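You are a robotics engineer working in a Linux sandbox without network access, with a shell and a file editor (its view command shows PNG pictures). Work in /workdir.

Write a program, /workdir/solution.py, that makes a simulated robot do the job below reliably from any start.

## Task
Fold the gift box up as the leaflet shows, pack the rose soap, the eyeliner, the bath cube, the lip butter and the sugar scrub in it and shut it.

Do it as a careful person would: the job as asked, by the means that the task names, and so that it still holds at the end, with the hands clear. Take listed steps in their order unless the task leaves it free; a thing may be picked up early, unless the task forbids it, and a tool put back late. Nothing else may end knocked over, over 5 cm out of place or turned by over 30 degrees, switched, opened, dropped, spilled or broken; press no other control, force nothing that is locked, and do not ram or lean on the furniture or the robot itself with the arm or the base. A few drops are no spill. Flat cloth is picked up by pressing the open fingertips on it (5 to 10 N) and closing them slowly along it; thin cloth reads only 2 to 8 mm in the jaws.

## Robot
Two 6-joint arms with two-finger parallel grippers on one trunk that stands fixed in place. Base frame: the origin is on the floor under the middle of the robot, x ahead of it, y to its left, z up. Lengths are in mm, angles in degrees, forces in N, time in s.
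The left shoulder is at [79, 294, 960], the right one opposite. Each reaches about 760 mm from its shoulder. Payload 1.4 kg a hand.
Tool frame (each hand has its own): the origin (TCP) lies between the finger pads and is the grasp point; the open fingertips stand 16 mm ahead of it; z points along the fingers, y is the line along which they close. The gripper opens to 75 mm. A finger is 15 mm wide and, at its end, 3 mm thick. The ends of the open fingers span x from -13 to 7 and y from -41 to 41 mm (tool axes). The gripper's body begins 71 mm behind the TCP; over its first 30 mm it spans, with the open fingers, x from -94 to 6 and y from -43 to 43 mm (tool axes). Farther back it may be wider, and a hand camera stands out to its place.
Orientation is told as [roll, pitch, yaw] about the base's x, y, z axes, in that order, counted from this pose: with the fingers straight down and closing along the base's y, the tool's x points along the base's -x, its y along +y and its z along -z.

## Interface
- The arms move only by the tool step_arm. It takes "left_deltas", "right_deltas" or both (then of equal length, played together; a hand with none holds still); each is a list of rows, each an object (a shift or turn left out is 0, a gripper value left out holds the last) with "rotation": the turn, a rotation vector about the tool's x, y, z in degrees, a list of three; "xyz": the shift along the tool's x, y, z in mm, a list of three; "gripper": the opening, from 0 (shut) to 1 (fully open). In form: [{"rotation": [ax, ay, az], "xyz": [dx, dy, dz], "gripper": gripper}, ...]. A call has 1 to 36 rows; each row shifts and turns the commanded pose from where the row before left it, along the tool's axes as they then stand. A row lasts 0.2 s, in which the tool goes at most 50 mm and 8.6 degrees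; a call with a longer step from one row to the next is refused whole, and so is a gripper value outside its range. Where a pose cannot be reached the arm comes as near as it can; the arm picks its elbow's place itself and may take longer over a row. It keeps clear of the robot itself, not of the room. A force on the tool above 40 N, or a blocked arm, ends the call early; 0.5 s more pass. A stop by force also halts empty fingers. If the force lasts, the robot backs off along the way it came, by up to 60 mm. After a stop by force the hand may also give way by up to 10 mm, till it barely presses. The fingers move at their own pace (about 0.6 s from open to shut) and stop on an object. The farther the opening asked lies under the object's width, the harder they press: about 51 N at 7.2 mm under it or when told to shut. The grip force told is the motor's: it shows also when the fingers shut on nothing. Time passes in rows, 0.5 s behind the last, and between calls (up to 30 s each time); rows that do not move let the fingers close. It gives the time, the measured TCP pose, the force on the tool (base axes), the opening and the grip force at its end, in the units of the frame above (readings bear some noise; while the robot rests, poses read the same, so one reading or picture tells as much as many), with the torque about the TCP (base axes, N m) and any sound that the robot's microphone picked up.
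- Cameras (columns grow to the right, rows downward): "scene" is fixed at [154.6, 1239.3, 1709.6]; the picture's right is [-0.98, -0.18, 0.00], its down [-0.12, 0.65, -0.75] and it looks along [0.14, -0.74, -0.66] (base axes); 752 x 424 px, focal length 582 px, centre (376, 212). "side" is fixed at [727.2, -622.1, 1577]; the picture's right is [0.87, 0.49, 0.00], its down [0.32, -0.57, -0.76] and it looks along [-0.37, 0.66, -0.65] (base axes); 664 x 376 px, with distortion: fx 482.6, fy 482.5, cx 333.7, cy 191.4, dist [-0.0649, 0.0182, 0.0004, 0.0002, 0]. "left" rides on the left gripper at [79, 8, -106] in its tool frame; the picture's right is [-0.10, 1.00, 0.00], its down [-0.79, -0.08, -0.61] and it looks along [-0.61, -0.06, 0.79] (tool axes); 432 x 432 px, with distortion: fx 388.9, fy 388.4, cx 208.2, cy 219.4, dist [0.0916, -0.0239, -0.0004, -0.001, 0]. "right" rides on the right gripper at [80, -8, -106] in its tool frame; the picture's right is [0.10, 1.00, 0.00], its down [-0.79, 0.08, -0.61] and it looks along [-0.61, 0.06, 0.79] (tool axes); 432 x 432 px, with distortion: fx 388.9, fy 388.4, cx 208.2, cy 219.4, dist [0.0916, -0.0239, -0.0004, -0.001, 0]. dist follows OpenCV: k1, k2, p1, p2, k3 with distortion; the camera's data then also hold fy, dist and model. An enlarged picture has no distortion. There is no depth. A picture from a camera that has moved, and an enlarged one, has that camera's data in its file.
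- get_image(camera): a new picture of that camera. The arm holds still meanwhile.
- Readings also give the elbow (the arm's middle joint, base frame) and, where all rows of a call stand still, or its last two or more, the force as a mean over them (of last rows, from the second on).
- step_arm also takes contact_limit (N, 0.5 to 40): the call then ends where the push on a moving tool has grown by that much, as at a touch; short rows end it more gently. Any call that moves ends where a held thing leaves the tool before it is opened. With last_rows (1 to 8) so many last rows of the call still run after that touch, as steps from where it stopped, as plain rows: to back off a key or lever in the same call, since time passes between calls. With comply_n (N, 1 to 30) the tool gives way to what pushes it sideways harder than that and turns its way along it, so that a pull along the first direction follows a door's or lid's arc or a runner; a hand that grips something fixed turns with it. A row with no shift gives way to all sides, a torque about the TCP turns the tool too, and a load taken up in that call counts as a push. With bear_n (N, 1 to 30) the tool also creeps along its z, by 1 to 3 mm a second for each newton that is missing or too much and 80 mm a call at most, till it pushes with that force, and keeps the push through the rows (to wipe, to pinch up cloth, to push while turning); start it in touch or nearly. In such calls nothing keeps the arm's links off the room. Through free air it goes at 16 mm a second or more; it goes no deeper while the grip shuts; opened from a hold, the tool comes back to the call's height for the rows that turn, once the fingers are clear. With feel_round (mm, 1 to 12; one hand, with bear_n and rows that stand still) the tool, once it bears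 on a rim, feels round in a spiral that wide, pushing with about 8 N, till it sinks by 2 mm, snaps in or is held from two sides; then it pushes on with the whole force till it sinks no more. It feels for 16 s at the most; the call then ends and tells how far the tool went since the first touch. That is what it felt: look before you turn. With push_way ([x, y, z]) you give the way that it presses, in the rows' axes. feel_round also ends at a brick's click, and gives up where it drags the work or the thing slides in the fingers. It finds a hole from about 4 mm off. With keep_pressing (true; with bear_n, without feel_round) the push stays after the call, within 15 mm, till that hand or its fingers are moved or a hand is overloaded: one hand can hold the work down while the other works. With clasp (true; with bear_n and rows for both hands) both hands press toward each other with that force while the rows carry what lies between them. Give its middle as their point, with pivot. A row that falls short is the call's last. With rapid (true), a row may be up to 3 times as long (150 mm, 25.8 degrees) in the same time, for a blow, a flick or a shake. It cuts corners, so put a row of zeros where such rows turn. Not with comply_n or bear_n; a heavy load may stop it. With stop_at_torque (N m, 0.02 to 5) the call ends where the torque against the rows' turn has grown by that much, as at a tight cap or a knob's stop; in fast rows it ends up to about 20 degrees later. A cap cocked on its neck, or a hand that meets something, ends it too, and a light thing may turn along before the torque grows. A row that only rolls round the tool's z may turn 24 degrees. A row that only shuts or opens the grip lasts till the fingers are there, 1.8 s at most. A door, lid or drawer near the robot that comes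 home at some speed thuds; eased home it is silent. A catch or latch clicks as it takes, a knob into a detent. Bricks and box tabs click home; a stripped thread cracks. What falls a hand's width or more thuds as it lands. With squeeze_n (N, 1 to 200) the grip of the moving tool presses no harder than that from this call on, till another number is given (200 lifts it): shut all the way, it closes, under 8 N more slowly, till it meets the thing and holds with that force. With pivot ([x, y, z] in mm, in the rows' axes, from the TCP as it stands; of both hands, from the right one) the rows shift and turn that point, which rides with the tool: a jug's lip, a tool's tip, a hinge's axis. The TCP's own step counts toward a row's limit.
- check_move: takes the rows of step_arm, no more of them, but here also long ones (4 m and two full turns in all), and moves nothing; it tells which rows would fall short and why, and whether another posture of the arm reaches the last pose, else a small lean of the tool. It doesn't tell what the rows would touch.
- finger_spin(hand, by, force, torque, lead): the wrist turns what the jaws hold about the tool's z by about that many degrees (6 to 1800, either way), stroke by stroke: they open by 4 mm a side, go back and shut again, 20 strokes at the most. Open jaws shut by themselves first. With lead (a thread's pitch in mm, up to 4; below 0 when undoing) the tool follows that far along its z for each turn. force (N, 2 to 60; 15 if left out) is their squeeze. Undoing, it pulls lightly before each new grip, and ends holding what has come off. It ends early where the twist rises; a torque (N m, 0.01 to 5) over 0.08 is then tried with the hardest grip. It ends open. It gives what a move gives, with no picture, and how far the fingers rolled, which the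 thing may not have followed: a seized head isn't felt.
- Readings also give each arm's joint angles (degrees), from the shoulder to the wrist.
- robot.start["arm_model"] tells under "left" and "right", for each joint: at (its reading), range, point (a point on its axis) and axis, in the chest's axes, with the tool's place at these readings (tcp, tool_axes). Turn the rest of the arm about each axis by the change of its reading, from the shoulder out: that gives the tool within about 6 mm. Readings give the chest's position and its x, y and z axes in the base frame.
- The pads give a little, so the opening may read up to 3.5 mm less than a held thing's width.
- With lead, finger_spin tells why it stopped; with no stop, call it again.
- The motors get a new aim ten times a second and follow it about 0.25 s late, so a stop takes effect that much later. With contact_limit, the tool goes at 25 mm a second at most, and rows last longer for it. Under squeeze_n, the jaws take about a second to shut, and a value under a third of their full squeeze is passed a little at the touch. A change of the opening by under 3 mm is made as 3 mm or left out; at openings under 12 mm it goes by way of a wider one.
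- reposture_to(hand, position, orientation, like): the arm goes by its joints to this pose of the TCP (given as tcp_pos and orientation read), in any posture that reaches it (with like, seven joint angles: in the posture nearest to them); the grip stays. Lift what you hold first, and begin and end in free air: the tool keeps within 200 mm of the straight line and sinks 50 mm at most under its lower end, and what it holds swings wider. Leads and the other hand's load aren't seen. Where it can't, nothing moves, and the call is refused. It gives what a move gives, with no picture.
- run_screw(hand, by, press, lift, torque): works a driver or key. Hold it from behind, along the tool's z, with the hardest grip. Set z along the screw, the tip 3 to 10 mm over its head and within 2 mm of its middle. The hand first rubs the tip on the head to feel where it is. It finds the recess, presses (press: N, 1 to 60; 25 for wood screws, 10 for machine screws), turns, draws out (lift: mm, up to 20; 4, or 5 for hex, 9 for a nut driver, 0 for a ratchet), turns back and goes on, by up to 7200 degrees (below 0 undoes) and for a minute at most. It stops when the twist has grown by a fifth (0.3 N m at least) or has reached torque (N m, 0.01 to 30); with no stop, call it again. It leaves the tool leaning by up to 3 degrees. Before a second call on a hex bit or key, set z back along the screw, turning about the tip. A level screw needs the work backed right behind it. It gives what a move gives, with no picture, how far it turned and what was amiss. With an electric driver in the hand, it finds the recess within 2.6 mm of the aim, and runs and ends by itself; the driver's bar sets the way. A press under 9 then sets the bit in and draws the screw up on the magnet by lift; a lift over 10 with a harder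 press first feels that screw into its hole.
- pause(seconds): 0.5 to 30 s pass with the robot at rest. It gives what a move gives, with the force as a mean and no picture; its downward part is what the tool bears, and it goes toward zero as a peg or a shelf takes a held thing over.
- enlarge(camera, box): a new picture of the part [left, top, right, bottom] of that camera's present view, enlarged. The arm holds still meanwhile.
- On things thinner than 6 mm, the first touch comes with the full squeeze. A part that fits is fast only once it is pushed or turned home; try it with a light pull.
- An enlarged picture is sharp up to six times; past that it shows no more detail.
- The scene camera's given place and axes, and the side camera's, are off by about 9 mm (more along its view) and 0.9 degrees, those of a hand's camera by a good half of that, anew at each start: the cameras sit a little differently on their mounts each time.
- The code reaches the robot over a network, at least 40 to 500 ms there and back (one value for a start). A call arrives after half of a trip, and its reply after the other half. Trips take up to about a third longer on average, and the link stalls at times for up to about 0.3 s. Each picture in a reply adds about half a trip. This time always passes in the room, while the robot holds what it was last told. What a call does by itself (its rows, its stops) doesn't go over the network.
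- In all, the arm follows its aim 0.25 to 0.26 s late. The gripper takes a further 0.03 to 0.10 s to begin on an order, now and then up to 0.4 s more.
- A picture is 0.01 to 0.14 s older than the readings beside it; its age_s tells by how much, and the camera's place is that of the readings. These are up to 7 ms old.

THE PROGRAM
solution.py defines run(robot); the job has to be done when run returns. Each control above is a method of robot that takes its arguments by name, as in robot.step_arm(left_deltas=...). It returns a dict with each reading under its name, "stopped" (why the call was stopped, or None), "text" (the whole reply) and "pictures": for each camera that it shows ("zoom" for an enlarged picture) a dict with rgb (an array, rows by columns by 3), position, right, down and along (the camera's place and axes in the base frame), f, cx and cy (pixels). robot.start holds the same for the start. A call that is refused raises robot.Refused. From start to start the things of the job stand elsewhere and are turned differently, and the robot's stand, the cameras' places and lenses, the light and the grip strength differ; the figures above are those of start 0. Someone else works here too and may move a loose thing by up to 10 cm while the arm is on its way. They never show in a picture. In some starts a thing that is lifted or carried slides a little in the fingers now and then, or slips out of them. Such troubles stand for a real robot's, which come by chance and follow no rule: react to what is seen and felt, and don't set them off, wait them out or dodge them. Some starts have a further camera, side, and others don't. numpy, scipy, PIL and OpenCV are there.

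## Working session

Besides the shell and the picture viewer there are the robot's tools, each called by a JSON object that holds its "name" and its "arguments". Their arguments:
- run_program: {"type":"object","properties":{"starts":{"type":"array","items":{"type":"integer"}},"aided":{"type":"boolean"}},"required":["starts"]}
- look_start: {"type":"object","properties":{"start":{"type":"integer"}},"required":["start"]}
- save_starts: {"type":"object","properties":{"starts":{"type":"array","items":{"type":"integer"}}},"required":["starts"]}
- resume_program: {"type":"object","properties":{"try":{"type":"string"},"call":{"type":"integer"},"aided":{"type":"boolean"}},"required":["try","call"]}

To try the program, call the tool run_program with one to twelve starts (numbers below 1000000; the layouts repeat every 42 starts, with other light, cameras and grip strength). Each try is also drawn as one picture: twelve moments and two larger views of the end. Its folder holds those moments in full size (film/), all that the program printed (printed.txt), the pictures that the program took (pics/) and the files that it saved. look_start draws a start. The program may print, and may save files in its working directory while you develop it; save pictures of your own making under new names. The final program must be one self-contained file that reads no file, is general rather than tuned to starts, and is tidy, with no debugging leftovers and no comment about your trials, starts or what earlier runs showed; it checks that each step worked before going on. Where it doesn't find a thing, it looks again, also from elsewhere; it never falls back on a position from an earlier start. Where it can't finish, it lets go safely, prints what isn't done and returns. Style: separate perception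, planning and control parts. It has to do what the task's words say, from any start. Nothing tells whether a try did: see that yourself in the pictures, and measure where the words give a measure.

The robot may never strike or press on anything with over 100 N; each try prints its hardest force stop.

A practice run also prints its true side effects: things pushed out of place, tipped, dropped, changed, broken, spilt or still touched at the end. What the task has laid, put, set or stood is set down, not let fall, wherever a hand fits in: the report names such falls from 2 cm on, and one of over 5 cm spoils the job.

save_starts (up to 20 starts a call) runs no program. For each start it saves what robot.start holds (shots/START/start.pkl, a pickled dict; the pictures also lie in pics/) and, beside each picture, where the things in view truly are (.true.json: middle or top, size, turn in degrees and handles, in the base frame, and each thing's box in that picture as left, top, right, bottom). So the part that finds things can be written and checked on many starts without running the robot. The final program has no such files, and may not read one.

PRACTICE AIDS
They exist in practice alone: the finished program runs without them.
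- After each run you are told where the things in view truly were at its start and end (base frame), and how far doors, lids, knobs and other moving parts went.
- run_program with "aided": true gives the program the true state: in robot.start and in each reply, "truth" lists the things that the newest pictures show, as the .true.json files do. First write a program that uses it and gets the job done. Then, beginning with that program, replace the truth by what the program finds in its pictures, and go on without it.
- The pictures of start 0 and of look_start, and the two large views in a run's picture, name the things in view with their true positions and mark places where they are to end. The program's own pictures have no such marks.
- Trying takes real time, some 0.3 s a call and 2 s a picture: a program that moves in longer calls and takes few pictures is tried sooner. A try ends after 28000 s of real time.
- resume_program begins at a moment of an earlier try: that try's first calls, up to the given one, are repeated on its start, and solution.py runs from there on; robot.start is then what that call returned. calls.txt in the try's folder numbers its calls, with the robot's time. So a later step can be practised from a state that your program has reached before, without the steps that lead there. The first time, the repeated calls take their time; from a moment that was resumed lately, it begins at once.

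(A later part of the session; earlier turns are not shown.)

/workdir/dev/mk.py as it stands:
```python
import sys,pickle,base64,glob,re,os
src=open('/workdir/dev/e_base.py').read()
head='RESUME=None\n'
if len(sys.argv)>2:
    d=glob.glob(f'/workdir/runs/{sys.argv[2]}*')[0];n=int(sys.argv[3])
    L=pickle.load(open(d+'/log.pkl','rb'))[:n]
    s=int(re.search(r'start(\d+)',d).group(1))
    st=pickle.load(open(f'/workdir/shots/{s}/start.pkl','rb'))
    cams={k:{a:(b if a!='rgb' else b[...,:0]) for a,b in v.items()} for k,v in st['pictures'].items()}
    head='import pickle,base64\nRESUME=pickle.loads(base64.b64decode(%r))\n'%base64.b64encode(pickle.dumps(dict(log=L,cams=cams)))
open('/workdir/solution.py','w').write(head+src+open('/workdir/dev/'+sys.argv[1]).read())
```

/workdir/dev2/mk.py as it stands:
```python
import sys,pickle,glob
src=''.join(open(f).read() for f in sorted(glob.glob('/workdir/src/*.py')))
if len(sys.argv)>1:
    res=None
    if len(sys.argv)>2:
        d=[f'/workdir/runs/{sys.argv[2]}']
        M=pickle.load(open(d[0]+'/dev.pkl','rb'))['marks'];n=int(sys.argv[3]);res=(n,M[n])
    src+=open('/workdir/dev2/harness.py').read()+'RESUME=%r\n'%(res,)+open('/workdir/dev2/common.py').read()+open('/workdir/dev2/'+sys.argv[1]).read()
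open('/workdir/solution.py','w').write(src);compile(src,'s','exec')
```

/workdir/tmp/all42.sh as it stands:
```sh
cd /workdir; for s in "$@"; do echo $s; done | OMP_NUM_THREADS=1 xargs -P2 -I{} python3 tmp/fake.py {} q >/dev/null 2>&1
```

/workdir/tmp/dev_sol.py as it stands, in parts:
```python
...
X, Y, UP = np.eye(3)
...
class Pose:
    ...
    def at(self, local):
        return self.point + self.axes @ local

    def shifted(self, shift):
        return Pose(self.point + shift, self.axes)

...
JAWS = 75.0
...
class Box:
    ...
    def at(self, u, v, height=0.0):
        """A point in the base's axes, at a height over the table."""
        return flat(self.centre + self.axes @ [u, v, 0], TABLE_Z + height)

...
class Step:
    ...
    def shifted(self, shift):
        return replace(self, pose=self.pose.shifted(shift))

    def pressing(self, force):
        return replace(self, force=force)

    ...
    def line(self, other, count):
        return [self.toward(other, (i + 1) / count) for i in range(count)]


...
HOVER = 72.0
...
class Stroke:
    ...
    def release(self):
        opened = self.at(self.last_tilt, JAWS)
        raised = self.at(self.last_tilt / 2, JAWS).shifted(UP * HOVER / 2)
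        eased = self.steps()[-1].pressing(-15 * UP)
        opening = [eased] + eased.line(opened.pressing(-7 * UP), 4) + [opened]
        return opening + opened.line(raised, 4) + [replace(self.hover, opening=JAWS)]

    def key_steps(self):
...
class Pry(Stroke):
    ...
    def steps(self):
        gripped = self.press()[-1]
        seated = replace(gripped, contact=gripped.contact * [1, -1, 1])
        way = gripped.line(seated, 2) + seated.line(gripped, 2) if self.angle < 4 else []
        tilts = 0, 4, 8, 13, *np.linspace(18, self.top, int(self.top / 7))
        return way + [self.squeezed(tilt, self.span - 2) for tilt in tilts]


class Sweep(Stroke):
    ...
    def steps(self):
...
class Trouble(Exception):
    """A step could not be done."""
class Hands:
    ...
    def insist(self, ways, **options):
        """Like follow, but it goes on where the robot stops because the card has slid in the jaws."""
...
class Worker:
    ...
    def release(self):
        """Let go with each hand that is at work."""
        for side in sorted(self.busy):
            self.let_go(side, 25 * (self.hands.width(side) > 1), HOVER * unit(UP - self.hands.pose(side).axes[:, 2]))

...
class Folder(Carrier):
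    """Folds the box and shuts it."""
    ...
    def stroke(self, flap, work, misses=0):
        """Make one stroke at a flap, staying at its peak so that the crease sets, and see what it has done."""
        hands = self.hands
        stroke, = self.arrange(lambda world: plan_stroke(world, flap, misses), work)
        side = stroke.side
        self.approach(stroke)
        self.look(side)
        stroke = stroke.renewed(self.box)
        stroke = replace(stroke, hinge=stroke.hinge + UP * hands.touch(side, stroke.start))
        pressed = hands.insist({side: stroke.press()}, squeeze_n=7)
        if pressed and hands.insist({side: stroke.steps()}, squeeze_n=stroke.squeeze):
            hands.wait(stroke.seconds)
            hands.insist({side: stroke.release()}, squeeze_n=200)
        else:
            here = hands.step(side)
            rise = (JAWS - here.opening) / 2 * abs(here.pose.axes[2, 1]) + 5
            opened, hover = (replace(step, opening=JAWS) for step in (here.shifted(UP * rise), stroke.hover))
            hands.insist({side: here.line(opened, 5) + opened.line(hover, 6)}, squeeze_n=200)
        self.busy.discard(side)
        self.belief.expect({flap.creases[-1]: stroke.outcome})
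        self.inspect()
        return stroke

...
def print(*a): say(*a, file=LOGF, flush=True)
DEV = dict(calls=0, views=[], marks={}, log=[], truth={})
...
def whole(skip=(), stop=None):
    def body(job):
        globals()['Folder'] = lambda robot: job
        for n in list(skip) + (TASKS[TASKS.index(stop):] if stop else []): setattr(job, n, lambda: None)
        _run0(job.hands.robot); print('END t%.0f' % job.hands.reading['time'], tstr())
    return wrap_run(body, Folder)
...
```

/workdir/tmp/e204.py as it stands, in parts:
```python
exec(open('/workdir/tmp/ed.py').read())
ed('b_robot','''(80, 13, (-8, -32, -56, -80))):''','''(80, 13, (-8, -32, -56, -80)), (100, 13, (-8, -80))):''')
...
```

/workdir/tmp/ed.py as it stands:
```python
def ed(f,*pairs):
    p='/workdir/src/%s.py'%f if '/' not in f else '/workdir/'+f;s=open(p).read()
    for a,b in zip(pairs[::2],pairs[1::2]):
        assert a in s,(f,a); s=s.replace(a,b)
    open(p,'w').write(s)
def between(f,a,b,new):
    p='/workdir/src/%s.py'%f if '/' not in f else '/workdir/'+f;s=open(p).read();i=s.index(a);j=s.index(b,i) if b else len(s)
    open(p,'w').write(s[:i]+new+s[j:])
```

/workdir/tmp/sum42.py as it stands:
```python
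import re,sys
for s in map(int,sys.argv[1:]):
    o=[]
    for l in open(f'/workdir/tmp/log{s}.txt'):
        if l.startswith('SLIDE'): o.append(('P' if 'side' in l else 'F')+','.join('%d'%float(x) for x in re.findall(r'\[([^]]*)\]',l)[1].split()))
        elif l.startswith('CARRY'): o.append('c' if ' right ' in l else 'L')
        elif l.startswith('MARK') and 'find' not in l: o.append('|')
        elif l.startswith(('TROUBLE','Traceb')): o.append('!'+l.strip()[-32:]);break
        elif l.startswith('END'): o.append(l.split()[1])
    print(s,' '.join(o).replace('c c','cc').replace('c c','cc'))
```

```bash
cd /workdir; grep -n "release()" src/*.py; python3 - <<'E'
exec(open('tmp/ed.py').read())
ed('h_folds','''        opened = self.at(self.last_tilt, JAWS)
        raised = self.at(self.last_tilt / 2, JAWS).shifted(UP * HOVER / 2)
        eased = self.steps()[-1].pressing(-15 * UP)
        opening = [eased] + eased.line(opened.pressing(-7 * UP), 4) + [opened]
        return opening + opened.line(raised, 4) + [replace(self.hover, opening=JAWS)]
''','''        eased, opened = self.steps()[-1].pressing(-15 * UP), self.at(self.last_tilt, JAWS)
        return [eased] + eased.line(opened.pressing(-7 * UP), 4) + [opened]

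    def retreat(self):
        raised = self.at(self.last_tilt / 2, JAWS).shifted(UP * HOVER / 2)
        return self.at(self.last_tilt, JAWS).line(raised, 4) + [replace(self.hover, opening=JAWS)]
''')
ed('m_job','''            hands.insist({side: stroke.release()}, squeeze_n=200)
''','''            hands.insist({side: stroke.release()})
            hands.insist({side: stroke.retreat()}, squeeze_n=200)
''')
E
cat > dev2/x13.py <<'E'
VERBOSE = 1
_work0 = Folder.work
ST = dict(roll=0, shut=0, bend=0)
def pick(i, n): return int(round(DEV['start']['left_tcp_pos'][i] * 10)) % n
def _work(job, ways, **o):
    caller = sys._getframe(1).f_code.co_name
    if caller == 'roll_front':
        ST['roll'] += 1
        if ST['roll'] == 5 + pick(1, 7): print('FORCED roll cut', ST['roll']); raise Trouble('forced')
    if caller == 'shut' and pick(0, 3):
        ST['shut'] += 1
        n = (len(sys._getframe(1).f_locals['push'].steps) + 4) // 5
        if ST['shut'] == n - pick(2, 5): print('FORCED shut cut', ST['shut'], 'of', n); raise Trouble('forced')
    if caller == 'bend' and not pick(0, 3):
        ST['bend'] += 1
        if ST['bend'] == 2 + 2 * pick(2, 2): print('FORCED bend cut', ST['bend']); raise Trouble('forced')
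    return _work0(job, ways, **o)
Folder.work = _work
run = whole()
E
python3 dev2/mk.py x13.py; cp solution.py tmp/dev_sol.py; SOL=/workdir/tmp/dev_sol.py timeout 500 bash tmp/all42.sh 505 506; python3 tmp/sum42.py 505 506 | cut -c1-250
```

```text
src/m_job.py:368:            hands.insist({side: stroke.release()}, squeeze_n=200)
src/m_job.py:526:            self.release()
src/m_job.py:558:                folder.release()
505 cc P495,180,20 | c P495,90,-20 | P475,180,0 !TROUBLE 283 forced
506 P475,180,10 | c P475,0,-20 | P455,135,-10 !TROUBLE 262 forced
```

```bash
cd /workdir; cat tmp/sum42.py | head -20; grep -n "Trouble" tmp/fake.py
```

```text
import re,sys
for s in map(int,sys.argv[1:]):
    o=[]
    for l in open(f'/workdir/tmp/log{s}.txt'):
        if l.startswith('SLIDE'): o.append(('P' if 'side' in l else 'F')+','.join('%d'%float(x) for x in re.findall(r'\[([^]]*)\]',l)[1].split()))
        elif l.startswith('CARRY'): o.append('c' if ' right ' in l else 'L')
        elif l.startswith('MARK') and 'find' not in l: o.append('|')
        elif l.startswith(('TROUBLE','Traceb')): o.append('!'+l.strip()[-32:]);break
        elif l.startswith('END'): o.append(l.split()[1])
    print(s,' '.join(o).replace('c c','cc').replace('c c','cc'))
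```

```bash
cd /workdir; for s in 505 506; do grep -h "FORCED\|TROUBLE\|Traceb\|END\|folded" tmp/log$s.txt | cut -c1-120; done
```

```text
FORCED roll cut 6
TROUBLE 283 forced
FORCED bend cut 2
TROUBLE 494 forced
The box is folded, packed and shut.
END t1038 514,307,-5 
FORCED roll cut 11
TROUBLE 262 forced
FORCED shut cut 8 of 12
TROUBLE 589 forced
The box is folded, packed and shut.
END t1034 458,144,-8 
```

{"name": "run_program", "arguments": {"starts": [599,600,601,602,603,604,605,606,607,608], "aided": true}}

```text
start 599: the program ran to its end; ended at 1861 s after 868 calls; force stops 0; side effects: none; picture: runs/068_start599/film.png
truly, at the start (base frame, mm): gift box middle [319.0, 124.0, 741.0], turned -5.0 degrees; rose soap middle [528.0, -303.0, 750.0], turned -65.0 degrees; gift box inside top [319.0, 126.0, 743.0], turned -5.0 degrees; eyeliner middle [291.0, -168.0, 749.0], turned -118.0 degrees; bath cube middle [326.0, -269.0, 750.0], turned 144.0 degrees; lip butter middle [204.0, -142.0, 749.0], turned 40.0 degrees; sugar scrub middle [206.0, -226.0, 750.0], turned 46.0 degrees; gift box front wall middle [310.0, 11.0, 741.0], turned to -0.0 degrees (shut 90.0, open 0.0); gift box left front ear middle [202.0, 21.0, 741.0], turned to -0.0 degrees (shut 90.0, open 0.0); gift box wall top middle [307.0, -18.0, 741.0], turned to -0.0 degrees (shut 90.0, open 0.0); gift box inner wall middle [305.0, -48.0, 741.0], turned to -0.0 degrees (shut 90.0, open 0.0); gift box left side middle [211.0, 133.0, 741.0], turned to -0.0 degrees (shut 90.0, open 0.0); gift box right front ear middle [417.0, 3.0, 741.0], turned to -0.0 degrees (shut 90.0, open 0.0); gift box right side middle [427.0, 115.0, 741.0], turned to -0.0 degrees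 (shut 90.0, open 0.0); gift box back wall middle [329.0, 237.0, 741.0], turned to -0.0 degrees (shut 90.0, open 0.0); gift box left back ear middle [221.0, 245.0, 741.0], turned to 0.0 degrees (shut 90.0, open 0.0)
truly, at the end (base frame, mm): gift box middle [355.0, 81.0, 741.0], turned 10.0 degrees; rose soap middle [322.0, 112.0, 753.0], turned -19.0 degrees; gift box inside top [355.0, 82.0, 743.0], turned 10.0 degrees; eyeliner middle [360.0, 33.0, 752.0], turned -170.0 degrees; bath cube middle [382.0, 125.0, 753.0], turned 116.0 degrees; lip butter middle [327.0, 69.0, 752.0], turned 35.0 degrees; sugar scrub middle [385.0, 78.0, 753.0], turned 42.0 degrees
truly, parts that move: gift box front wall turns from 90 (shut) to 0 (open) degrees: -0 at the start, -0.1 to 91.2 on the way, 89.5 at the end; gift box left front ear turns from 90 (shut) to 0 (open) degrees: -0 at the start, -6 to 152.4 on the way, 89.6 at the end; gift box wall top turns from 90 (shut) to 0 (open) degrees: -0 at the start, -0.1 to 90.4 on the way, 89 at the end; gift box inner wall turns from 90 (shut) to 0 (open) degrees: -0 at the start, -0 to 123.8 on the way, 90.2 at the end; gift box left side turns from 90 (shut) to 0 (open) degrees: -0 at the start, -0 to 138.7 on the way, 89.6 at the end; gift box right front ear turns from 90 (shut) to 0 (open) degrees: -0 at the start, -12.1 to 143.3 on the way, 89.6 at the end; gift box right side turns from 90 (shut) to 0 (open) degrees: -0 at the start, -0 to 142 on the way, 89.6 at the end; gift box back wall turns from 90 (shut) to 0 (open) degrees: -0 at the start, -0.3 to 90.5 on the way, 87.6 at the end

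start 600: the program ran to its end; ended at 1627 s after 826 calls; force stops 0; side effects: none; picture: runs/068_start600/film.png
truly, at the start (base frame, mm): gift box middle [389.0, 325.0, 741.0], turned -13.0 degrees; rose soap middle [325.0, 76.0, 750.0], turned -16.0 degrees; gift box inside top [389.0, 326.0, 743.0], turned -13.0 degrees; eyeliner middle [418.0, -15.0, 749.0], turned -83.0 degrees; bath cube middle [526.0, -25.0, 750.0], turned 76.0 degrees; lip butter middle [332.0, -76.0, 749.0], turned 85.0 degrees; sugar scrub middle [520.0, -106.0, 750.0], turned 136.0 degrees; gift box inner wall middle [350.0, 156.0, 741.0], turned to -0.0 degrees (shut 90.0, open 0.0); gift box wall top middle [357.0, 185.0, 741.0], turned to -0.0 degrees (shut 90.0, open 0.0); gift box front wall middle [364.0, 214.0, 741.0], turned to -0.0 degrees (shut 90.0, open 0.0); gift box left front ear middle [259.0, 239.0, 741.0], turned to -0.0 degrees (shut 90.0, open 0.0); gift box right front ear middle [469.0, 191.0, 741.0], turned to -0.0 degrees (shut 90.0, open 0.0); gift box left side middle [283.0, 349.0, 741.0], turned to -0.0 degrees (shut 90.0, open 0.0); gift box right side middle [494.0, 301.0, 741.0], turned to -0.0 degrees (shut 90.0, open 0.0); gift box back wall middle [414.0, 435.0, 741.0], turned to -0.0 degrees (shut 90.0, open 0.0); gift box left back ear middle [309.0, 458.0, 741.0], turned to 0.0 degrees (shut 90.0, open 0.0)
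truly, at the end (base frame, mm): gift box middle [393.0, 75.0, 741.0], turned 9.0 degrees; rose soap middle [357.0, 107.0, 753.0], turned 9.0 degrees; gift box inside top [393.0, 77.0, 743.0], turned 9.0 degrees; eyeliner middle [395.0, 28.0, 752.0], turned -171.0 degrees; bath cube middle [416.0, 118.0, 753.0], turned 8.0 degrees; lip butter middle [365.0, 60.0, 753.0], turned 92.0 degrees; sugar scrub middle [424.0, 70.0, 753.0], turned 145.0 degrees
truly, parts that move: gift box inner wall turns from 90 (shut) to 0 (open) degrees: -0 at the start, -0 to 123.3 on the way, 90.3 at the end; gift box wall top turns from 90 (shut) to 0 (open) degrees: -0 at the start, -4 to 90.4 on the way, 89 at the end; gift box front wall turns from 90 (shut) to 0 (open) degrees: -0 at the start, -3 to 91.7 on the way, 89.5 at the end; gift box left front ear turns from 90 (shut) to 0 (open) degrees: -0 at the start, -8.7 to 154.9 on the way, 89.6 at the end; gift box right front ear turns from 90 (shut) to 0 (open) degrees: -0 at the start, -18 to 143.6 on the way, 89.6 at the end; gift box left side turns from 90 (shut) to 0 (open) degrees: -0 at the start, -0 to 140.4 on the way, 89.6 at the end; gift box right side turns from 90 (shut) to 0 (open) degrees: -0 at the start, -0 to 144.5 on the way, 89.6 at the end; gift box back wall turns from 90 (shut) to 0 (open) degrees: -0 at the start, -0.5 to 87.7 on the way, 87.7 at the end

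start 601: the program ran to its end; ended at 1527 s after 783 calls; force stops 0; side effects: none; picture: runs/068_start601/film.png
truly, at the start (base frame, mm): gift box middle [414.0, 364.0, 741.0], turned -8.0 degrees; rose soap middle [482.0, -119.0, 750.0], turned -63.0 degrees; gift box inside top [415.0, 365.0, 743.0], turned -8.0 degrees; eyeliner middle [372.0, -62.0, 749.0], turned 158.0 degrees; bath cube middle [509.0, 77.0, 750.0], turned -153.0 degrees; lip butter middle [328.0, -130.0, 749.0], turned -117.0 degrees; sugar scrub middle [363.0, 64.0, 750.0], turned 112.0 degrees; gift box inner wall middle [389.0, 193.0, 741.0], turned to -0.0 degrees (shut 90.0, open 0.0); gift box wall top middle [394.0, 222.0, 741.0], turned to -0.0 degrees (shut 90.0, open 0.0); gift box front wall middle [398.0, 252.0, 741.0], turned to -0.0 degrees (shut 90.0, open 0.0); gift box left front ear middle [291.0, 268.0, 741.0], turned to -0.0 degrees (shut 90.0, open 0.0); gift box right front ear middle [505.0, 237.0, 741.0], turned to -0.0 degrees (shut 90.0, open 0.0); gift box left side middle [307.0, 379.0, 741.0], turned to -0.0 degrees (shut 90.0, open 0.0); gift box right side middle [522.0, 348.0, 741.0], turned to -0.0 degrees (shut 90.0, open 0.0); gift box back wall middle [431.0, 476.0, 741.0], turned to -0.0 degrees (shut 90.0, open 0.0); gift box left back ear middle [324.0, 491.0, 741.0], turned to 0.0 degrees (shut 90.0, open 0.0)
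truly, at the end (base frame, mm): gift box middle [393.0, 33.0, 741.0], turned 8.0 degrees; rose soap middle [358.0, 63.0, 753.0], turned 8.0 degrees; gift box inside top [393.0, 35.0, 743.0], turned 8.0 degrees; eyeliner middle [399.0, -19.0, 752.0], turned -172.0 degrees; bath cube middle [424.0, 74.0, 753.0], turned -171.0 degrees; lip butter middle [365.0, 16.0, 753.0], turned -49.0 degrees; sugar scrub middle [422.0, 27.0, 753.0], turned 150.0 degrees
truly, parts that move: gift box inner wall turns from 90 (shut) to 0 (open) degrees: -0 at the start, -0 to 123.8 on the way, 91.2 at the end; gift box wall top turns from 90 (shut) to 0 (open) degrees: -0 at the start, -0 to 89.6 on the way, 88 at the end; gift box front wall turns from 90 (shut) to 0 (open) degrees: -0 at the start, -0.2 to 91.5 on the way, 89.5 at the end; gift box left front ear turns from 90 (shut) to 0 (open) degrees: -0 at the start, -6.2 to 165.2 on the way, 89.6 at the end; gift box right front ear turns from 90 (shut) to 0 (open) degrees: -0 at the start, -9.4 to 151.6 on the way, 89.6 at the end; gift box left side turns from 90 (shut) to 0 (open) degrees: -0 at the start, -0 to 138.8 on the way, 89.7 at the end; gift box right side turns from 90 (shut) to 0 (open) degrees: -0 at the start, -0 to 140.8 on the way, 90 at the end; gift box back wall turns from 90 (shut) to 0 (open) degrees: -0 at the start, -0.2 to 87.7 on the way, 87.7 at the end

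start 602: the program ran to its end; ended at 1979 s after 934 calls; force stops 0; side effects: none; picture: runs/068_start602/film.png
truly, at the start (base frame, mm): gift box middle [481.0, 154.0, 741.0], turned -18.0 degrees; rose soap middle [461.0, -96.0, 750.0], turned 15.0 degrees; gift box inside top [481.0, 156.0, 743.0], turned -18.0 degrees; eyeliner middle [565.0, -136.0, 749.0], turned -142.0 degrees; bath cube middle [556.0, -63.0, 750.0], turned -8.0 degrees; lip butter middle [641.0, -64.0, 749.0], turned -122.0 degrees; sugar scrub middle [380.0, -158.0, 750.0], turned -59.0 degrees; gift box left front ear middle [343.0, 80.0, 741.0], turned to -0.0 degrees (shut 90.0, open 0.0); gift box left side middle [378.0, 187.0, 741.0], turned to -0.0 degrees (shut 90.0, open 0.0); gift box front wall middle [446.0, 46.0, 741.0], turned to -0.0 degrees (shut 90.0, open 0.0); gift box wall top middle [437.0, 18.0, 741.0], turned to -0.0 degrees (shut 90.0, open 0.0); gift box inner wall middle [428.0, -10.0, 741.0], turned to -0.0 degrees (shut 90.0, open 0.0); gift box left back ear middle [412.0, 294.0, 741.0], turned to 0.0 degrees (shut 90.0, open 0.0); gift box back wall middle [515.0, 262.0, 741.0], turned to -0.0 degrees (shut 90.0, open 0.0); gift box right front ear middle [549.0, 14.0, 741.0], turned to -0.0 degrees (shut 90.0, open 0.0); gift box right side middle [583.0, 121.0, 741.0], turned to -0.0 degrees (shut 90.0, open 0.0)
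truly, at the end (base frame, mm): gift box middle [426.0, 59.0, 741.0], turned 0.0 degrees; rose soap middle [394.0, 97.0, 753.0], turned -179.0 degrees; gift box inside top [426.0, 61.0, 743.0], turned 0.0 degrees; eyeliner middle [427.0, 7.0, 752.0], turned -179.0 degrees; bath cube middle [464.0, 97.0, 753.0], turned 0.0 degrees; lip butter middle [394.0, 51.0, 753.0], turned -77.0 degrees; sugar scrub middle [454.0, 48.0, 753.0], turned -73.0 degrees
truly, parts that move: gift box left front ear turns from 90 (shut) to 0 (open) degrees: -0 at the start, -2.9 to 161.6 on the way, 89.6 at the end; gift box left side turns from 90 (shut) to 0 (open) degrees: -0 at the start, -0 to 135.6 on the way, 89.7 at the end; gift box front wall turns from 90 (shut) to 0 (open) degrees: -0 at the start, -0.1 to 90.9 on the way, 89.5 at the end; gift box wall top turns from 90 (shut) to 0 (open) degrees: -0 at the start, -0 to 89.5 on the way, 88.1 at the end; gift box inner wall turns from 90 (shut) to 0 (open) degrees: -0 at the start, -0 to 123.8 on the way, 91.1 at the end; gift box left back ear turns from 90 (shut) to 0 (open) degrees: 0 at the start, -2.9 to 147.8 on the way, 89.5 at the end; gift box back wall turns from 90 (shut) to 0 (open) degrees: -0 at the start, -0.4 to 90.1 on the way, 88 at the end; gift box right front ear turns from 90 (shut) to 0 (open) degrees: -0 at the start, -16.2 to 151 on the way, 89.6 at the end

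start 603: the program ran to its end; ended at 1724 s after 857 calls; force stops 0; side effects: none; picture: runs/068_start603/film.png
truly, at the start (base frame, mm): gift box middle [384.0, 292.0, 741.0], turned 13.0 degrees; rose soap middle [316.0, 18.0, 750.0], turned 108.0 degrees; gift box inside top [383.0, 293.0, 743.0], turned 13.0 degrees; eyeliner middle [429.0, 28.0, 749.0], turned 93.0 degrees; bath cube middle [584.0, -106.0, 750.0], turned -43.0 degrees; lip butter middle [569.0, 67.0, 749.0], turned 31.0 degrees; sugar scrub middle [632.0, -24.0, 750.0], turned -46.0 degrees; gift box left side middle [278.0, 267.0, 741.0], turned to -0.0 degrees (shut 90.0, open 0.0); gift box left front ear middle [304.0, 158.0, 741.0], turned to -0.0 degrees (shut 90.0, open 0.0); gift box front wall middle [409.0, 181.0, 741.0], turned to -0.0 degrees (shut 90.0, open 0.0); gift box wall top middle [416.0, 152.0, 741.0], turned to -0.0 degrees (shut 90.0, open 0.0); gift box left back ear middle [253.0, 377.0, 741.0], turned to 0.0 degrees (shut 90.0, open 0.0); gift box inner wall middle [423.0, 123.0, 741.0], turned to -0.0 degrees (shut 90.0, open 0.0); gift box back wall middle [358.0, 402.0, 741.0], turned to -0.0 degrees (shut 90.0, open 0.0); gift box right side middle [489.0, 316.0, 741.0], turned to -0.0 degrees (shut 90.0, open 0.0); gift box right front ear middle [514.0, 206.0, 741.0], turned to -0.0 degrees (shut 90.0, open 0.0)
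truly, at the end (base frame, mm): gift box middle [371.0, 97.0, 741.0], turned 9.0 degrees; rose soap middle [337.0, 127.0, 753.0], turned 174.0 degrees; gift box inside top [370.0, 99.0, 743.0], turned 9.0 degrees; eyeliner middle [380.0, 49.0, 752.0], turned 10.0 degrees; bath cube middle [398.0, 138.0, 753.0], turned -82.0 degrees; lip butter middle [341.0, 77.0, 753.0], turned 23.0 degrees; sugar scrub middle [400.0, 96.0, 753.0], turned -6.0 degrees
truly, parts that move: gift box left side turns from 90 (shut) to 0 (open) degrees: -0 at the start, -0 to 141.9 on the way, 89.7 at the end; gift box left front ear turns from 90 (shut) to 0 (open) degrees: -0 at the start, -11.9 to 152 on the way, 89.6 at the end; gift box front wall turns from 90 (shut) to 0 (open) degrees: -0 at the start, -0.1 to 90.8 on the way, 89.5 at the end; gift box wall top turns from 90 (shut) to 0 (open) degrees: -0 at the start, -0.2 to 90.1 on the way, 88.2 at the end; gift box left back ear turns from 90 (shut) to 0 (open) degrees: 0 at the start, -12.1 to 149.9 on the way, 89.5 at the end; gift box inner wall turns from 90 (shut) to 0 (open) degrees: -0 at the start, -0 to 122.9 on the way, 91.1 at the end; gift box back wall turns from 90 (shut) to 0 (open) degrees: -0 at the start, -0.5 to 90.4 on the way, 88 at the end; gift box right side turns from 90 (shut) to 0 (open) degrees: -0 at the start, -0 to 141 on the way, 89.7 at the end

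start 604: the program ran to its end; ended at 1769 s after 839 calls; force stops 0; side effects: none; picture: runs/068_start604/film.png
truly, at the start (base frame, mm): gift box middle [459.0, 121.0, 741.0], turned 1.0 degrees; rose soap middle [377.0, -176.0, 750.0], turned -53.0 degrees; gift box inside top [459.0, 123.0, 743.0], turned 1.0 degrees; eyeliner middle [306.0, -41.0, 749.0], turned 67.0 degrees; bath cube middle [605.0, -62.0, 750.0], turned -58.0 degrees; lip butter middle [465.0, -203.0, 749.0], turned -178.0 degrees; sugar scrub middle [453.0, -143.0, 750.0], turned -3.0 degrees; gift box left side middle [351.0, 119.0, 741.0], turned to -0.0 degrees (shut 90.0, open 0.0); gift box left front ear middle [354.0, 6.0, 741.0], turned to -0.0 degrees (shut 90.0, open 0.0); gift box left back ear middle [349.0, 231.0, 741.0], turned to 0.0 degrees (shut 90.0, open 0.0); gift box front wall middle [462.0, 8.0, 741.0], turned to -0.0 degrees (shut 90.0, open 0.0); gift box inner wall middle [463.0, -52.0, 741.0], turned to -0.0 degrees (shut 90.0, open 0.0); gift box wall top middle [462.0, -22.0, 741.0], turned to -0.0 degrees (shut 90.0, open 0.0); gift box back wall middle [457.0, 234.0, 741.0], turned to -0.0 degrees (shut 90.0, open 0.0); gift box left lid wing middle [357.0, 344.0, 741.0], turned to 0.0 degrees (shut 90.0, open 0.0); gift box right side middle [568.0, 123.0, 741.0], turned to -0.0 degrees (shut 90.0, open 0.0)
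truly, at the end (base frame, mm): gift box middle [418.0, 49.0, 741.0], turned -1.0 degrees; rose soap middle [389.0, 86.0, 753.0], turned -1.0 degrees; gift box inside top [418.0, 51.0, 743.0], turned -1.0 degrees; eyeliner middle [419.0, 0.0, 752.0], turned -1.0 degrees; bath cube middle [454.0, 87.0, 753.0], turned -90.0 degrees; lip butter middle [387.0, 40.0, 753.0], turned -179.0 degrees; sugar scrub middle [446.0, 40.0, 753.0], turned -4.0 degrees
truly, parts that move: gift box left side turns from 90 (shut) to 0 (open) degrees: -0 at the start, -0 to 138.6 on the way, 89.6 at the end; gift box left front ear turns from 90 (shut) to 0 (open) degrees: -0 at the start, -5.8 to 152.3 on the way, 89.6 at the end; gift box left back ear turns from 90 (shut) to 0 (open) degrees: 0 at the start, -6 to 159.3 on the way, 89.5 at the end; gift box front wall turns from 90 (shut) to 0 (open) degrees: -0 at the start, -0.1 to 91 on the way, 89.5 at the end; gift box inner wall turns from 90 (shut) to 0 (open) degrees: -0 at the start, -0 to 123.8 on the way, 91.4 at the end; gift box wall top turns from 90 (shut) to 0 (open) degrees: -0 at the start, -0 to 89.3 on the way, 87.8 at the end; gift box back wall turns from 90 (shut) to 0 (open) degrees: -0 at the start, -0.9 to 87.7 on the way, 87.7 at the end; gift box left lid wing turns from 90 (shut) to 0 (open) degrees: 0 at the start, 0 to 164.1 on the way, 95.5 at the end

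start 605: the program ran to its end; ended at 1584 s after 786 calls; force stops 0; side effects: none; picture: runs/068_start605/film.png
truly, at the start (base frame, mm): gift box middle [407.0, 90.0, 741.0], turned -27.0 degrees; rose soap middle [351.0, -172.0, 750.0], turned -142.0 degrees; gift box inside top [408.0, 91.0, 743.0], turned -27.0 degrees; eyeliner middle [511.0, -169.0, 749.0], turned 170.0 degrees; bath cube middle [454.0, -241.0, 750.0], turned 178.0 degrees; lip butter middle [623.0, -254.0, 749.0], turned 124.0 degrees; sugar scrub middle [358.0, -274.0, 750.0], turned 63.0 degrees; gift box left front ear middle [260.0, 39.0, 741.0], turned to -0.0 degrees (shut 90.0, open 0.0); gift box front wall middle [355.0, -11.0, 741.0], turned to -0.0 degrees (shut 90.0, open 0.0); gift box left side middle [311.0, 139.0, 741.0], turned to -0.0 degrees (shut 90.0, open 0.0); gift box wall top middle [342.0, -37.0, 741.0], turned to -0.0 degrees (shut 90.0, open 0.0); gift box inner wall middle [328.0, -64.0, 741.0], turned to -0.0 degrees (shut 90.0, open 0.0); gift box right front ear middle [452.0, -60.0, 741.0], turned to -0.0 degrees (shut 90.0, open 0.0); gift box left back ear middle [363.0, 239.0, 741.0], turned to 0.0 degrees (shut 90.0, open 0.0); gift box right side middle [503.0, 40.0, 741.0], turned to -0.0 degrees (shut 90.0, open 0.0); gift box back wall middle [459.0, 191.0, 741.0], turned to -0.0 degrees (shut 90.0, open 0.0)
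truly, at the end (base frame, mm): gift box middle [441.0, -50.0, 741.0], turned 19.0 degrees; rose soap middle [405.0, -23.0, 753.0], turned -161.0 degrees; gift box inside top [441.0, -49.0, 743.0], turned 19.0 degrees; eyeliner middle [460.0, -96.0, 752.0], turned -161.0 degrees; bath cube middle [462.0, -4.0, 753.0], turned -161.0 degrees; lip butter middle [417.0, -72.0, 753.0], turned 82.0 degrees; sugar scrub middle [470.0, -51.0, 753.0], turned 52.0 degrees
truly, parts that move: gift box left front ear turns from 90 (shut) to 0 (open) degrees: -0 at the start, -9.6 to 151.6 on the way, 89.6 at the end; gift box front wall turns from 90 (shut) to 0 (open) degrees: -0 at the start, -0.1 to 90.6 on the way, 89.5 at the end; gift box left side turns from 90 (shut) to 0 (open) degrees: -0 at the start, -0 to 140.8 on the way, 89.6 at the end; gift box wall top turns from 90 (shut) to 0 (open) degrees: -0 at the start, -0 to 89.1 on the way, 88.4 at the end; gift box inner wall turns from 90 (shut) to 0 (open) degrees: -0 at the start, -0 to 125.5 on the way, 90.9 at the end; gift box right front ear turns from 90 (shut) to 0 (open) degrees: -0 at the start, -20.7 to 150.7 on the way, 89.6 at the end; gift box left back ear turns from 90 (shut) to 0 (open) degrees: 0 at the start, -9.8 to 153.2 on the way, 85.9 at the end; gift box right side turns from 90 (shut) to 0 (open) degrees: -0 at the start, -0 to 145.6 on the way, 89.6 at the end

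start 606: the program ran to its end; ended at 2069 s after 892 calls; force stops 0; side effects: none; picture: runs/068_start606/film.png
truly, at the start (base frame, mm): gift box middle [385.0, 137.0, 741.0], turned 7.0 degrees; rose soap middle [220.0, -183.0, 750.0], turned 49.0 degrees; gift box inside top [385.0, 138.0, 743.0], turned 7.0 degrees; eyeliner middle [393.0, -234.0, 749.0], turned 74.0 degrees; bath cube middle [443.0, -151.0, 750.0], turned 73.0 degrees; lip butter middle [270.0, -301.0, 749.0], turned -22.0 degrees; sugar scrub middle [377.0, -125.0, 750.0], turned -86.0 degrees; gift box left front ear middle [292.0, 11.0, 741.0], turned to -0.0 degrees (shut 90.0, open 0.0); gift box left side middle [278.0, 123.0, 741.0], turned to -0.0 degrees (shut 90.0, open 0.0); gift box front wall middle [399.0, 24.0, 741.0], turned to -0.0 degrees (shut 90.0, open 0.0); gift box wall top middle [403.0, -5.0, 741.0], turned to -0.0 degrees (shut 90.0, open 0.0); gift box inner wall middle [407.0, -35.0, 741.0], turned to -0.0 degrees (shut 90.0, open 0.0); gift box left back ear middle [264.0, 235.0, 741.0], turned to 0.0 degrees (shut 90.0, open 0.0); gift box right front ear middle [506.0, 39.0, 741.0], turned to -0.0 degrees (shut 90.0, open 0.0); gift box back wall middle [371.0, 249.0, 741.0], turned to -0.0 degrees (shut 90.0, open 0.0); gift box right side middle [492.0, 150.0, 741.0], turned to -0.0 degrees (shut 90.0, open 0.0)
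truly, at the end (base frame, mm): gift box middle [418.0, 50.0, 741.0], turned 1.0 degrees; rose soap middle [388.0, 85.0, 761.0], turned -150.0 degrees; gift box inside top [418.0, 52.0, 743.0], turned 1.0 degrees; eyeliner middle [419.0, 2.0, 752.0], turned 1.0 degrees; bath cube middle [451.0, 90.0, 753.0], turned 91.0 degrees; lip butter middle [387.0, 38.0, 752.0], turned -21.0 degrees; sugar scrub middle [446.0, 42.0, 753.0], turned 124.0 degrees
truly, parts that move: gift box left front ear turns from 90 (shut) to 0 (open) degrees: -0 at the start, -10.6 to 151.5 on the way, 89.6 at the end; gift box left side turns from 90 (shut) to 0 (open) degrees: -0 at the start, -0 to 141.3 on the way, 89.6 at the end; gift box front wall turns from 90 (shut) to 0 (open) degrees: -0 at the start, -0.1 to 90.5 on the way, 89.5 at the end; gift box wall top turns from 90 (shut) to 0 (open) degrees: -0 at the start, -0.1 to 90.8 on the way, 89.5 at the end; gift box inner wall turns from 90 (shut) to 0 (open) degrees: -0 at the start, -0 to 123.4 on the way, 89.7 at the end; gift box left back ear turns from 90 (shut) to 0 (open) degrees: 0 at the start, -10.8 to 148.2 on the way, 84.8 at the end; gift box right front ear turns from 90 (shut) to 0 (open) degrees: -0 at the start, -23.7 to 153.5 on the way, 89.6 at the end; gift box back wall turns from 90 (shut) to 0 (open) degrees: -0 at the start, -0.2 to 90.5 on the way, 87.7 at the end

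start 607: the program ran to its end; ended at 1687 s after 806 calls; force stops 0; side effects: none; picture: runs/068_start607/film.png
truly, at the start (base frame, mm): gift box middle [458.0, 25.0, 741.0], turned -5.0 degrees; rose soap middle [301.0, -222.0, 750.0], turned 4.0 degrees; gift box inside top [458.0, 27.0, 743.0], turned -5.0 degrees; eyeliner middle [559.0, -237.0, 749.0], turned 83.0 degrees; bath cube middle [413.0, -285.0, 750.0], turned 95.0 degrees; lip butter middle [270.0, -309.0, 749.0], turned -140.0 degrees; sugar scrub middle [414.0, -352.0, 750.0], turned -83.0 degrees; gift box left front ear middle [340.0, -76.0, 741.0], turned to -0.0 degrees (shut 90.0, open 0.0); gift box left side middle [351.0, 36.0, 741.0], turned to -0.0 degrees (shut 90.0, open 0.0); gift box left back ear middle [361.0, 148.0, 741.0], turned to 0.0 degrees (shut 90.0, open 0.0); gift box front wall middle [447.0, -87.0, 741.0], turned to -0.0 degrees (shut 90.0, open 0.0); gift box wall top middle [445.0, -117.0, 741.0], turned to -0.0 degrees (shut 90.0, open 0.0); gift box inner wall middle [442.0, -146.0, 741.0], turned to -0.0 degrees (shut 90.0, open 0.0); gift box back wall middle [469.0, 138.0, 741.0], turned to -0.0 degrees (shut 90.0, open 0.0); gift box right front ear middle [555.0, -97.0, 741.0], turned to -0.0 degrees (shut 90.0, open 0.0); gift box right side middle [566.0, 15.0, 741.0], turned to -0.0 degrees (shut 90.0, open 0.0)
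truly, at the end (base frame, mm): gift box middle [465.0, -71.0, 741.0], turned 17.0 degrees; rose soap middle [428.0, -44.0, 753.0], turned 16.0 degrees; gift box inside top [464.0, -70.0, 743.0], turned 17.0 degrees; eyeliner middle [477.0, -118.0, 752.0], turned 17.0 degrees; bath cube middle [486.0, -26.0, 753.0], turned 107.0 degrees; lip butter middle [439.0, -91.0, 753.0], turned -154.0 degrees; sugar scrub middle [494.0, -72.0, 753.0], turned -96.0 degrees
truly, parts that move: gift box left front ear turns from 90 (shut) to 0 (open) degrees: -0 at the start, -6.7 to 160.8 on the way, 89.6 at the end; gift box left side turns from 90 (shut) to 0 (open) degrees: -0 at the start, -0 to 139.5 on the way, 89.6 at the end; gift box left back ear turns from 90 (shut) to 0 (open) degrees: 0 at the start, -6.9 to 153.2 on the way, 89.5 at the end; gift box front wall turns from 90 (shut) to 0 (open) degrees: -0 at the start, -0.1 to 90.7 on the way, 89.5 at the end; gift box wall top turns from 90 (shut) to 0 (open) degrees: -0 at the start, -0.1 to 89.7 on the way, 88.7 at the end; gift box inner wall turns from 90 (shut) to 0 (open) degrees: -0 at the start, -0 to 123.4 on the way, 90.5 at the end; gift box back wall turns from 90 (shut) to 0 (open) degrees: -0 at the start, -0.5 to 88.7 on the way, 88.7 at the end; gift box right front ear turns from 90 (shut) to 0 (open) degrees: -0 at the start, -23.3 to 150.5 on the way, 89.6 at the end

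start 608: the program ran to its end; ended at 1555 s after 774 calls; force stops 0; side effects: none; picture: runs/068_start608/film.png
truly, at the start (base frame, mm): gift box middle [373.0, 31.0, 741.0], turned 2.0 degrees; rose soap middle [357.0, -285.0, 750.0], turned -112.0 degrees; gift box inside top [373.0, 33.0, 743.0], turned 2.0 degrees; eyeliner middle [476.0, -300.0, 749.0], turned 162.0 degrees; bath cube middle [593.0, -120.0, 750.0], turned 39.0 degrees; lip butter middle [491.0, -216.0, 749.0], turned 22.0 degrees; sugar scrub middle [563.0, 23.0, 750.0], turned 85.0 degrees; gift box left side middle [265.0, 28.0, 741.0], turned to -0.0 degrees (shut 90.0, open 0.0); gift box left front ear middle [268.0, -84.0, 741.0], turned to -0.0 degrees (shut 90.0, open 0.0); gift box left back ear middle [262.0, 141.0, 741.0], turned to 0.0 degrees (shut 90.0, open 0.0); gift box front wall middle [376.0, -82.0, 741.0], turned to -0.0 degrees (shut 90.0, open 0.0); gift box back wall middle [370.0, 145.0, 741.0], turned to -0.0 degrees (shut 90.0, open 0.0); gift box inner wall middle [378.0, -141.0, 741.0], turned to -0.0 degrees (shut 90.0, open 0.0); gift box wall top middle [377.0, -112.0, 741.0], turned to -0.0 degrees (shut 90.0, open 0.0); gift box right side middle [481.0, 35.0, 741.0], turned to -0.0 degrees (shut 90.0, open 0.0); gift box left lid wing middle [269.0, 253.0, 741.0], turned to 0.0 degrees (shut 90.0, open 0.0)
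truly, at the end (base frame, mm): gift box middle [435.0, -51.0, 741.0], turned 18.0 degrees; rose soap middle [394.0, -25.0, 753.0], turned -162.0 degrees; eyeliner middle [450.0, -95.0, 752.0], turned -162.0 degrees; bath cube middle [455.0, -5.0, 753.0], turned 108.0 degrees; lip butter middle [410.0, -71.0, 753.0], turned 10.0 degrees; sugar scrub middle [465.0, -54.0, 753.0], turned 132.0 degrees
truly, parts that move: gift box left side turns from 90 (shut) to 0 (open) degrees: -0 at the start, -0 to 141.5 on the way, 89.6 at the end; gift box left front ear turns from 90 (shut) to 0 (open) degrees: -0 at the start, -11 to 156.8 on the way, 89.6 at the end; gift box left back ear turns from 90 (shut) to 0 (open) degrees: 0 at the start, -11.2 to 155.6 on the way, 89.5 at the end; gift box front wall turns from 90 (shut) to 0 (open) degrees: -0 at the start, -1 to 90.5 on the way, 89.5 at the end; gift box back wall turns from 90 (shut) to 0 (open) degrees: -0 at the start, -0.3 to 90.5 on the way, 88.2 at the end; gift box inner wall turns from 90 (shut) to 0 (open) degrees: -0 at the start, -0.1 to 124.4 on the way, 90.8 at the end; gift box wall top turns from 90 (shut) to 0 (open) degrees: -0 at the start, -0 to 90 on the way, 88.5 at the end; gift box right side turns from 90 (shut) to 0 (open) degrees: -0 at the start, -0 to 147.7 on the way, 89.6 at the end
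```

```bash
cd /workdir; for d in runs/068_*; do echo == $d $(grep -h "FORCED" $d/log.txt); grep -h "TROUBLE\|STOP\|Not done\|Traceback\|thud\|WRONG" $d/log.txt | grep -v "left the tool\|forced" | cut -c1-130;  grep "^END" $d/log.txt | cut -c1-170; done; echo; awk '/^MARK seat_front/,/^MARK pack/' runs/068_start606/log.txt | grep "CARRY\|sight\|STOP\|SOUND" | cut -c1-140
```

```text
== runs/068_start599 FORCED roll cut 10 FORCED bend cut 2
END t1861 355,81,10 
== runs/068_start600 FORCED roll cut 11 FORCED shut cut 8 of 12
WRONG None {'lid': np.float64(7.199506981993551), 'tuck': np.float64(-8.877481464709675)} [3.2 2.1 0. ]
END t1627 393,75,9 
== runs/068_start601 FORCED roll cut 5 FORCED shut cut 10 of 12
END t1527 393,33,8 
== runs/068_start602 FORCED roll cut 8 FORCED shut cut 9 of 12
WRONG None {'left side': np.float64(7.700000000000003), 'front': np.float64(43.606856198482824)} [-25.2 -68.8   0.1]
END t1979 426,59,0 
== runs/068_start603 FORCED roll cut 8 FORCED shut cut 11 of 12
END t1724 371,97,9 
== runs/068_start604 FORCED roll cut 7 FORCED shut cut 8 of 12
END t1769 418,49,-1 
== runs/068_start605 FORCED roll cut 7 FORCED shut cut 10 of 12
END t1584 441,-50,19 
== runs/068_start606 FORCED roll cut 7 FORCED bend cut 2
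TROUBLE 372 the box can't be made out
WRONG the box can't be made out {'front': np.float64(8.5)} [   3.2 -101.2    5.2]
  STOP 461 None ["right hand out of reach, approached as far as the arm can: row 1 (row 1: the arm can't take that pose from this 
END t2069 418,50,1 
== runs/068_start607 FORCED roll cut 6 FORCED bend cut 4
END t1687 465,-71,17 
== runs/068_start608 FORCED roll cut 10 FORCED shut cut 9 of 12
WRONG None {'right back ear': np.float64(-7.713797320975559)} [ 2.7 -2.9 -0.1]
END t1555 435,-51,18 

  sight #752 right eye 1.18 [ 387 -238   73] err [-1 -1  0] tilt 0 z740
CARRY 752 eyeliner right 90 0 [ 387 -238   73] [416   0   0]
  sight #761 right eye 1.06 [416   0   0] err [0 0 0] tilt 0 z743
  sight #763 right bc 1.15 [ 438 -155  -17] err [ 0 -1 89] tilt 0 z740
CARRY 763 bath cube right 0 30 [ 438 -155   72] [449  84  90]
  sight #780 right bc 1.15 [449  86 -89] err [0 0 0] tilt 0 z743
  sight #782 right lb 1.20 [ 264 -304    0] err [-1  0  0] tilt 0 z740
CARRY 782 lip butter right 180 0 [ 264 -304    0] [385  37   0]
  sight #795 right lb 1.15 [385  37   0] err [0 0 0] tilt 0 z743
  sight #798 left ss 1.20 [ 372 -129    0] err [ 0 -1  0] tilt 0 z740
CARRY 798 sugar scrub left 150 0 [ 372 -129    0] [ 444   38 -149]
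  sight #813 left ss 1.14 [444  39   0] err [0 0 0] tilt 0 z743
  sight #816 right rs 1.20 [ 215 -185   49] err [0 0 0] tilt 0 z740
CARRY 816 rose soap right 90 -30 [ 215 -185   49] [ 380 -170   49]
  STOP 824 stopped in row 6 (right hand): the held thing left the tool; the commanded pose is now the []
  sight #826 scene rs 0.62 [414 -62  86] err [196 122  37] tilt 0 z740
  sight #828 right rs 0.40 [353   0   2] err [135 183 -46] tilt 0 z740
  sight #830 right rs 1.20 [ 216 -183   49] err [-1  0  0] tilt 0 z740
  sight #832 right rs 1.20 [ 217 -183   48] err [0 0 0] tilt 0 z740
CARRY 832 rose soap right 90 -30 [ 217 -183   48] [ 380 -170   49]
  sight #848 right rs 0.88 [ 381 -169   49] err [1 1 0] tilt 0 z740
  sight #850 right rs 1.20 [ 380 -172   48] err [ 0 -1  0] tilt 0 z740
CARRY 850 rose soap right 0 18 [ 380 -172   48] [387  84 210]
  sight #863 right rs 0.96 [385  81  32] err [1 0 1] tilt 29 z743
```

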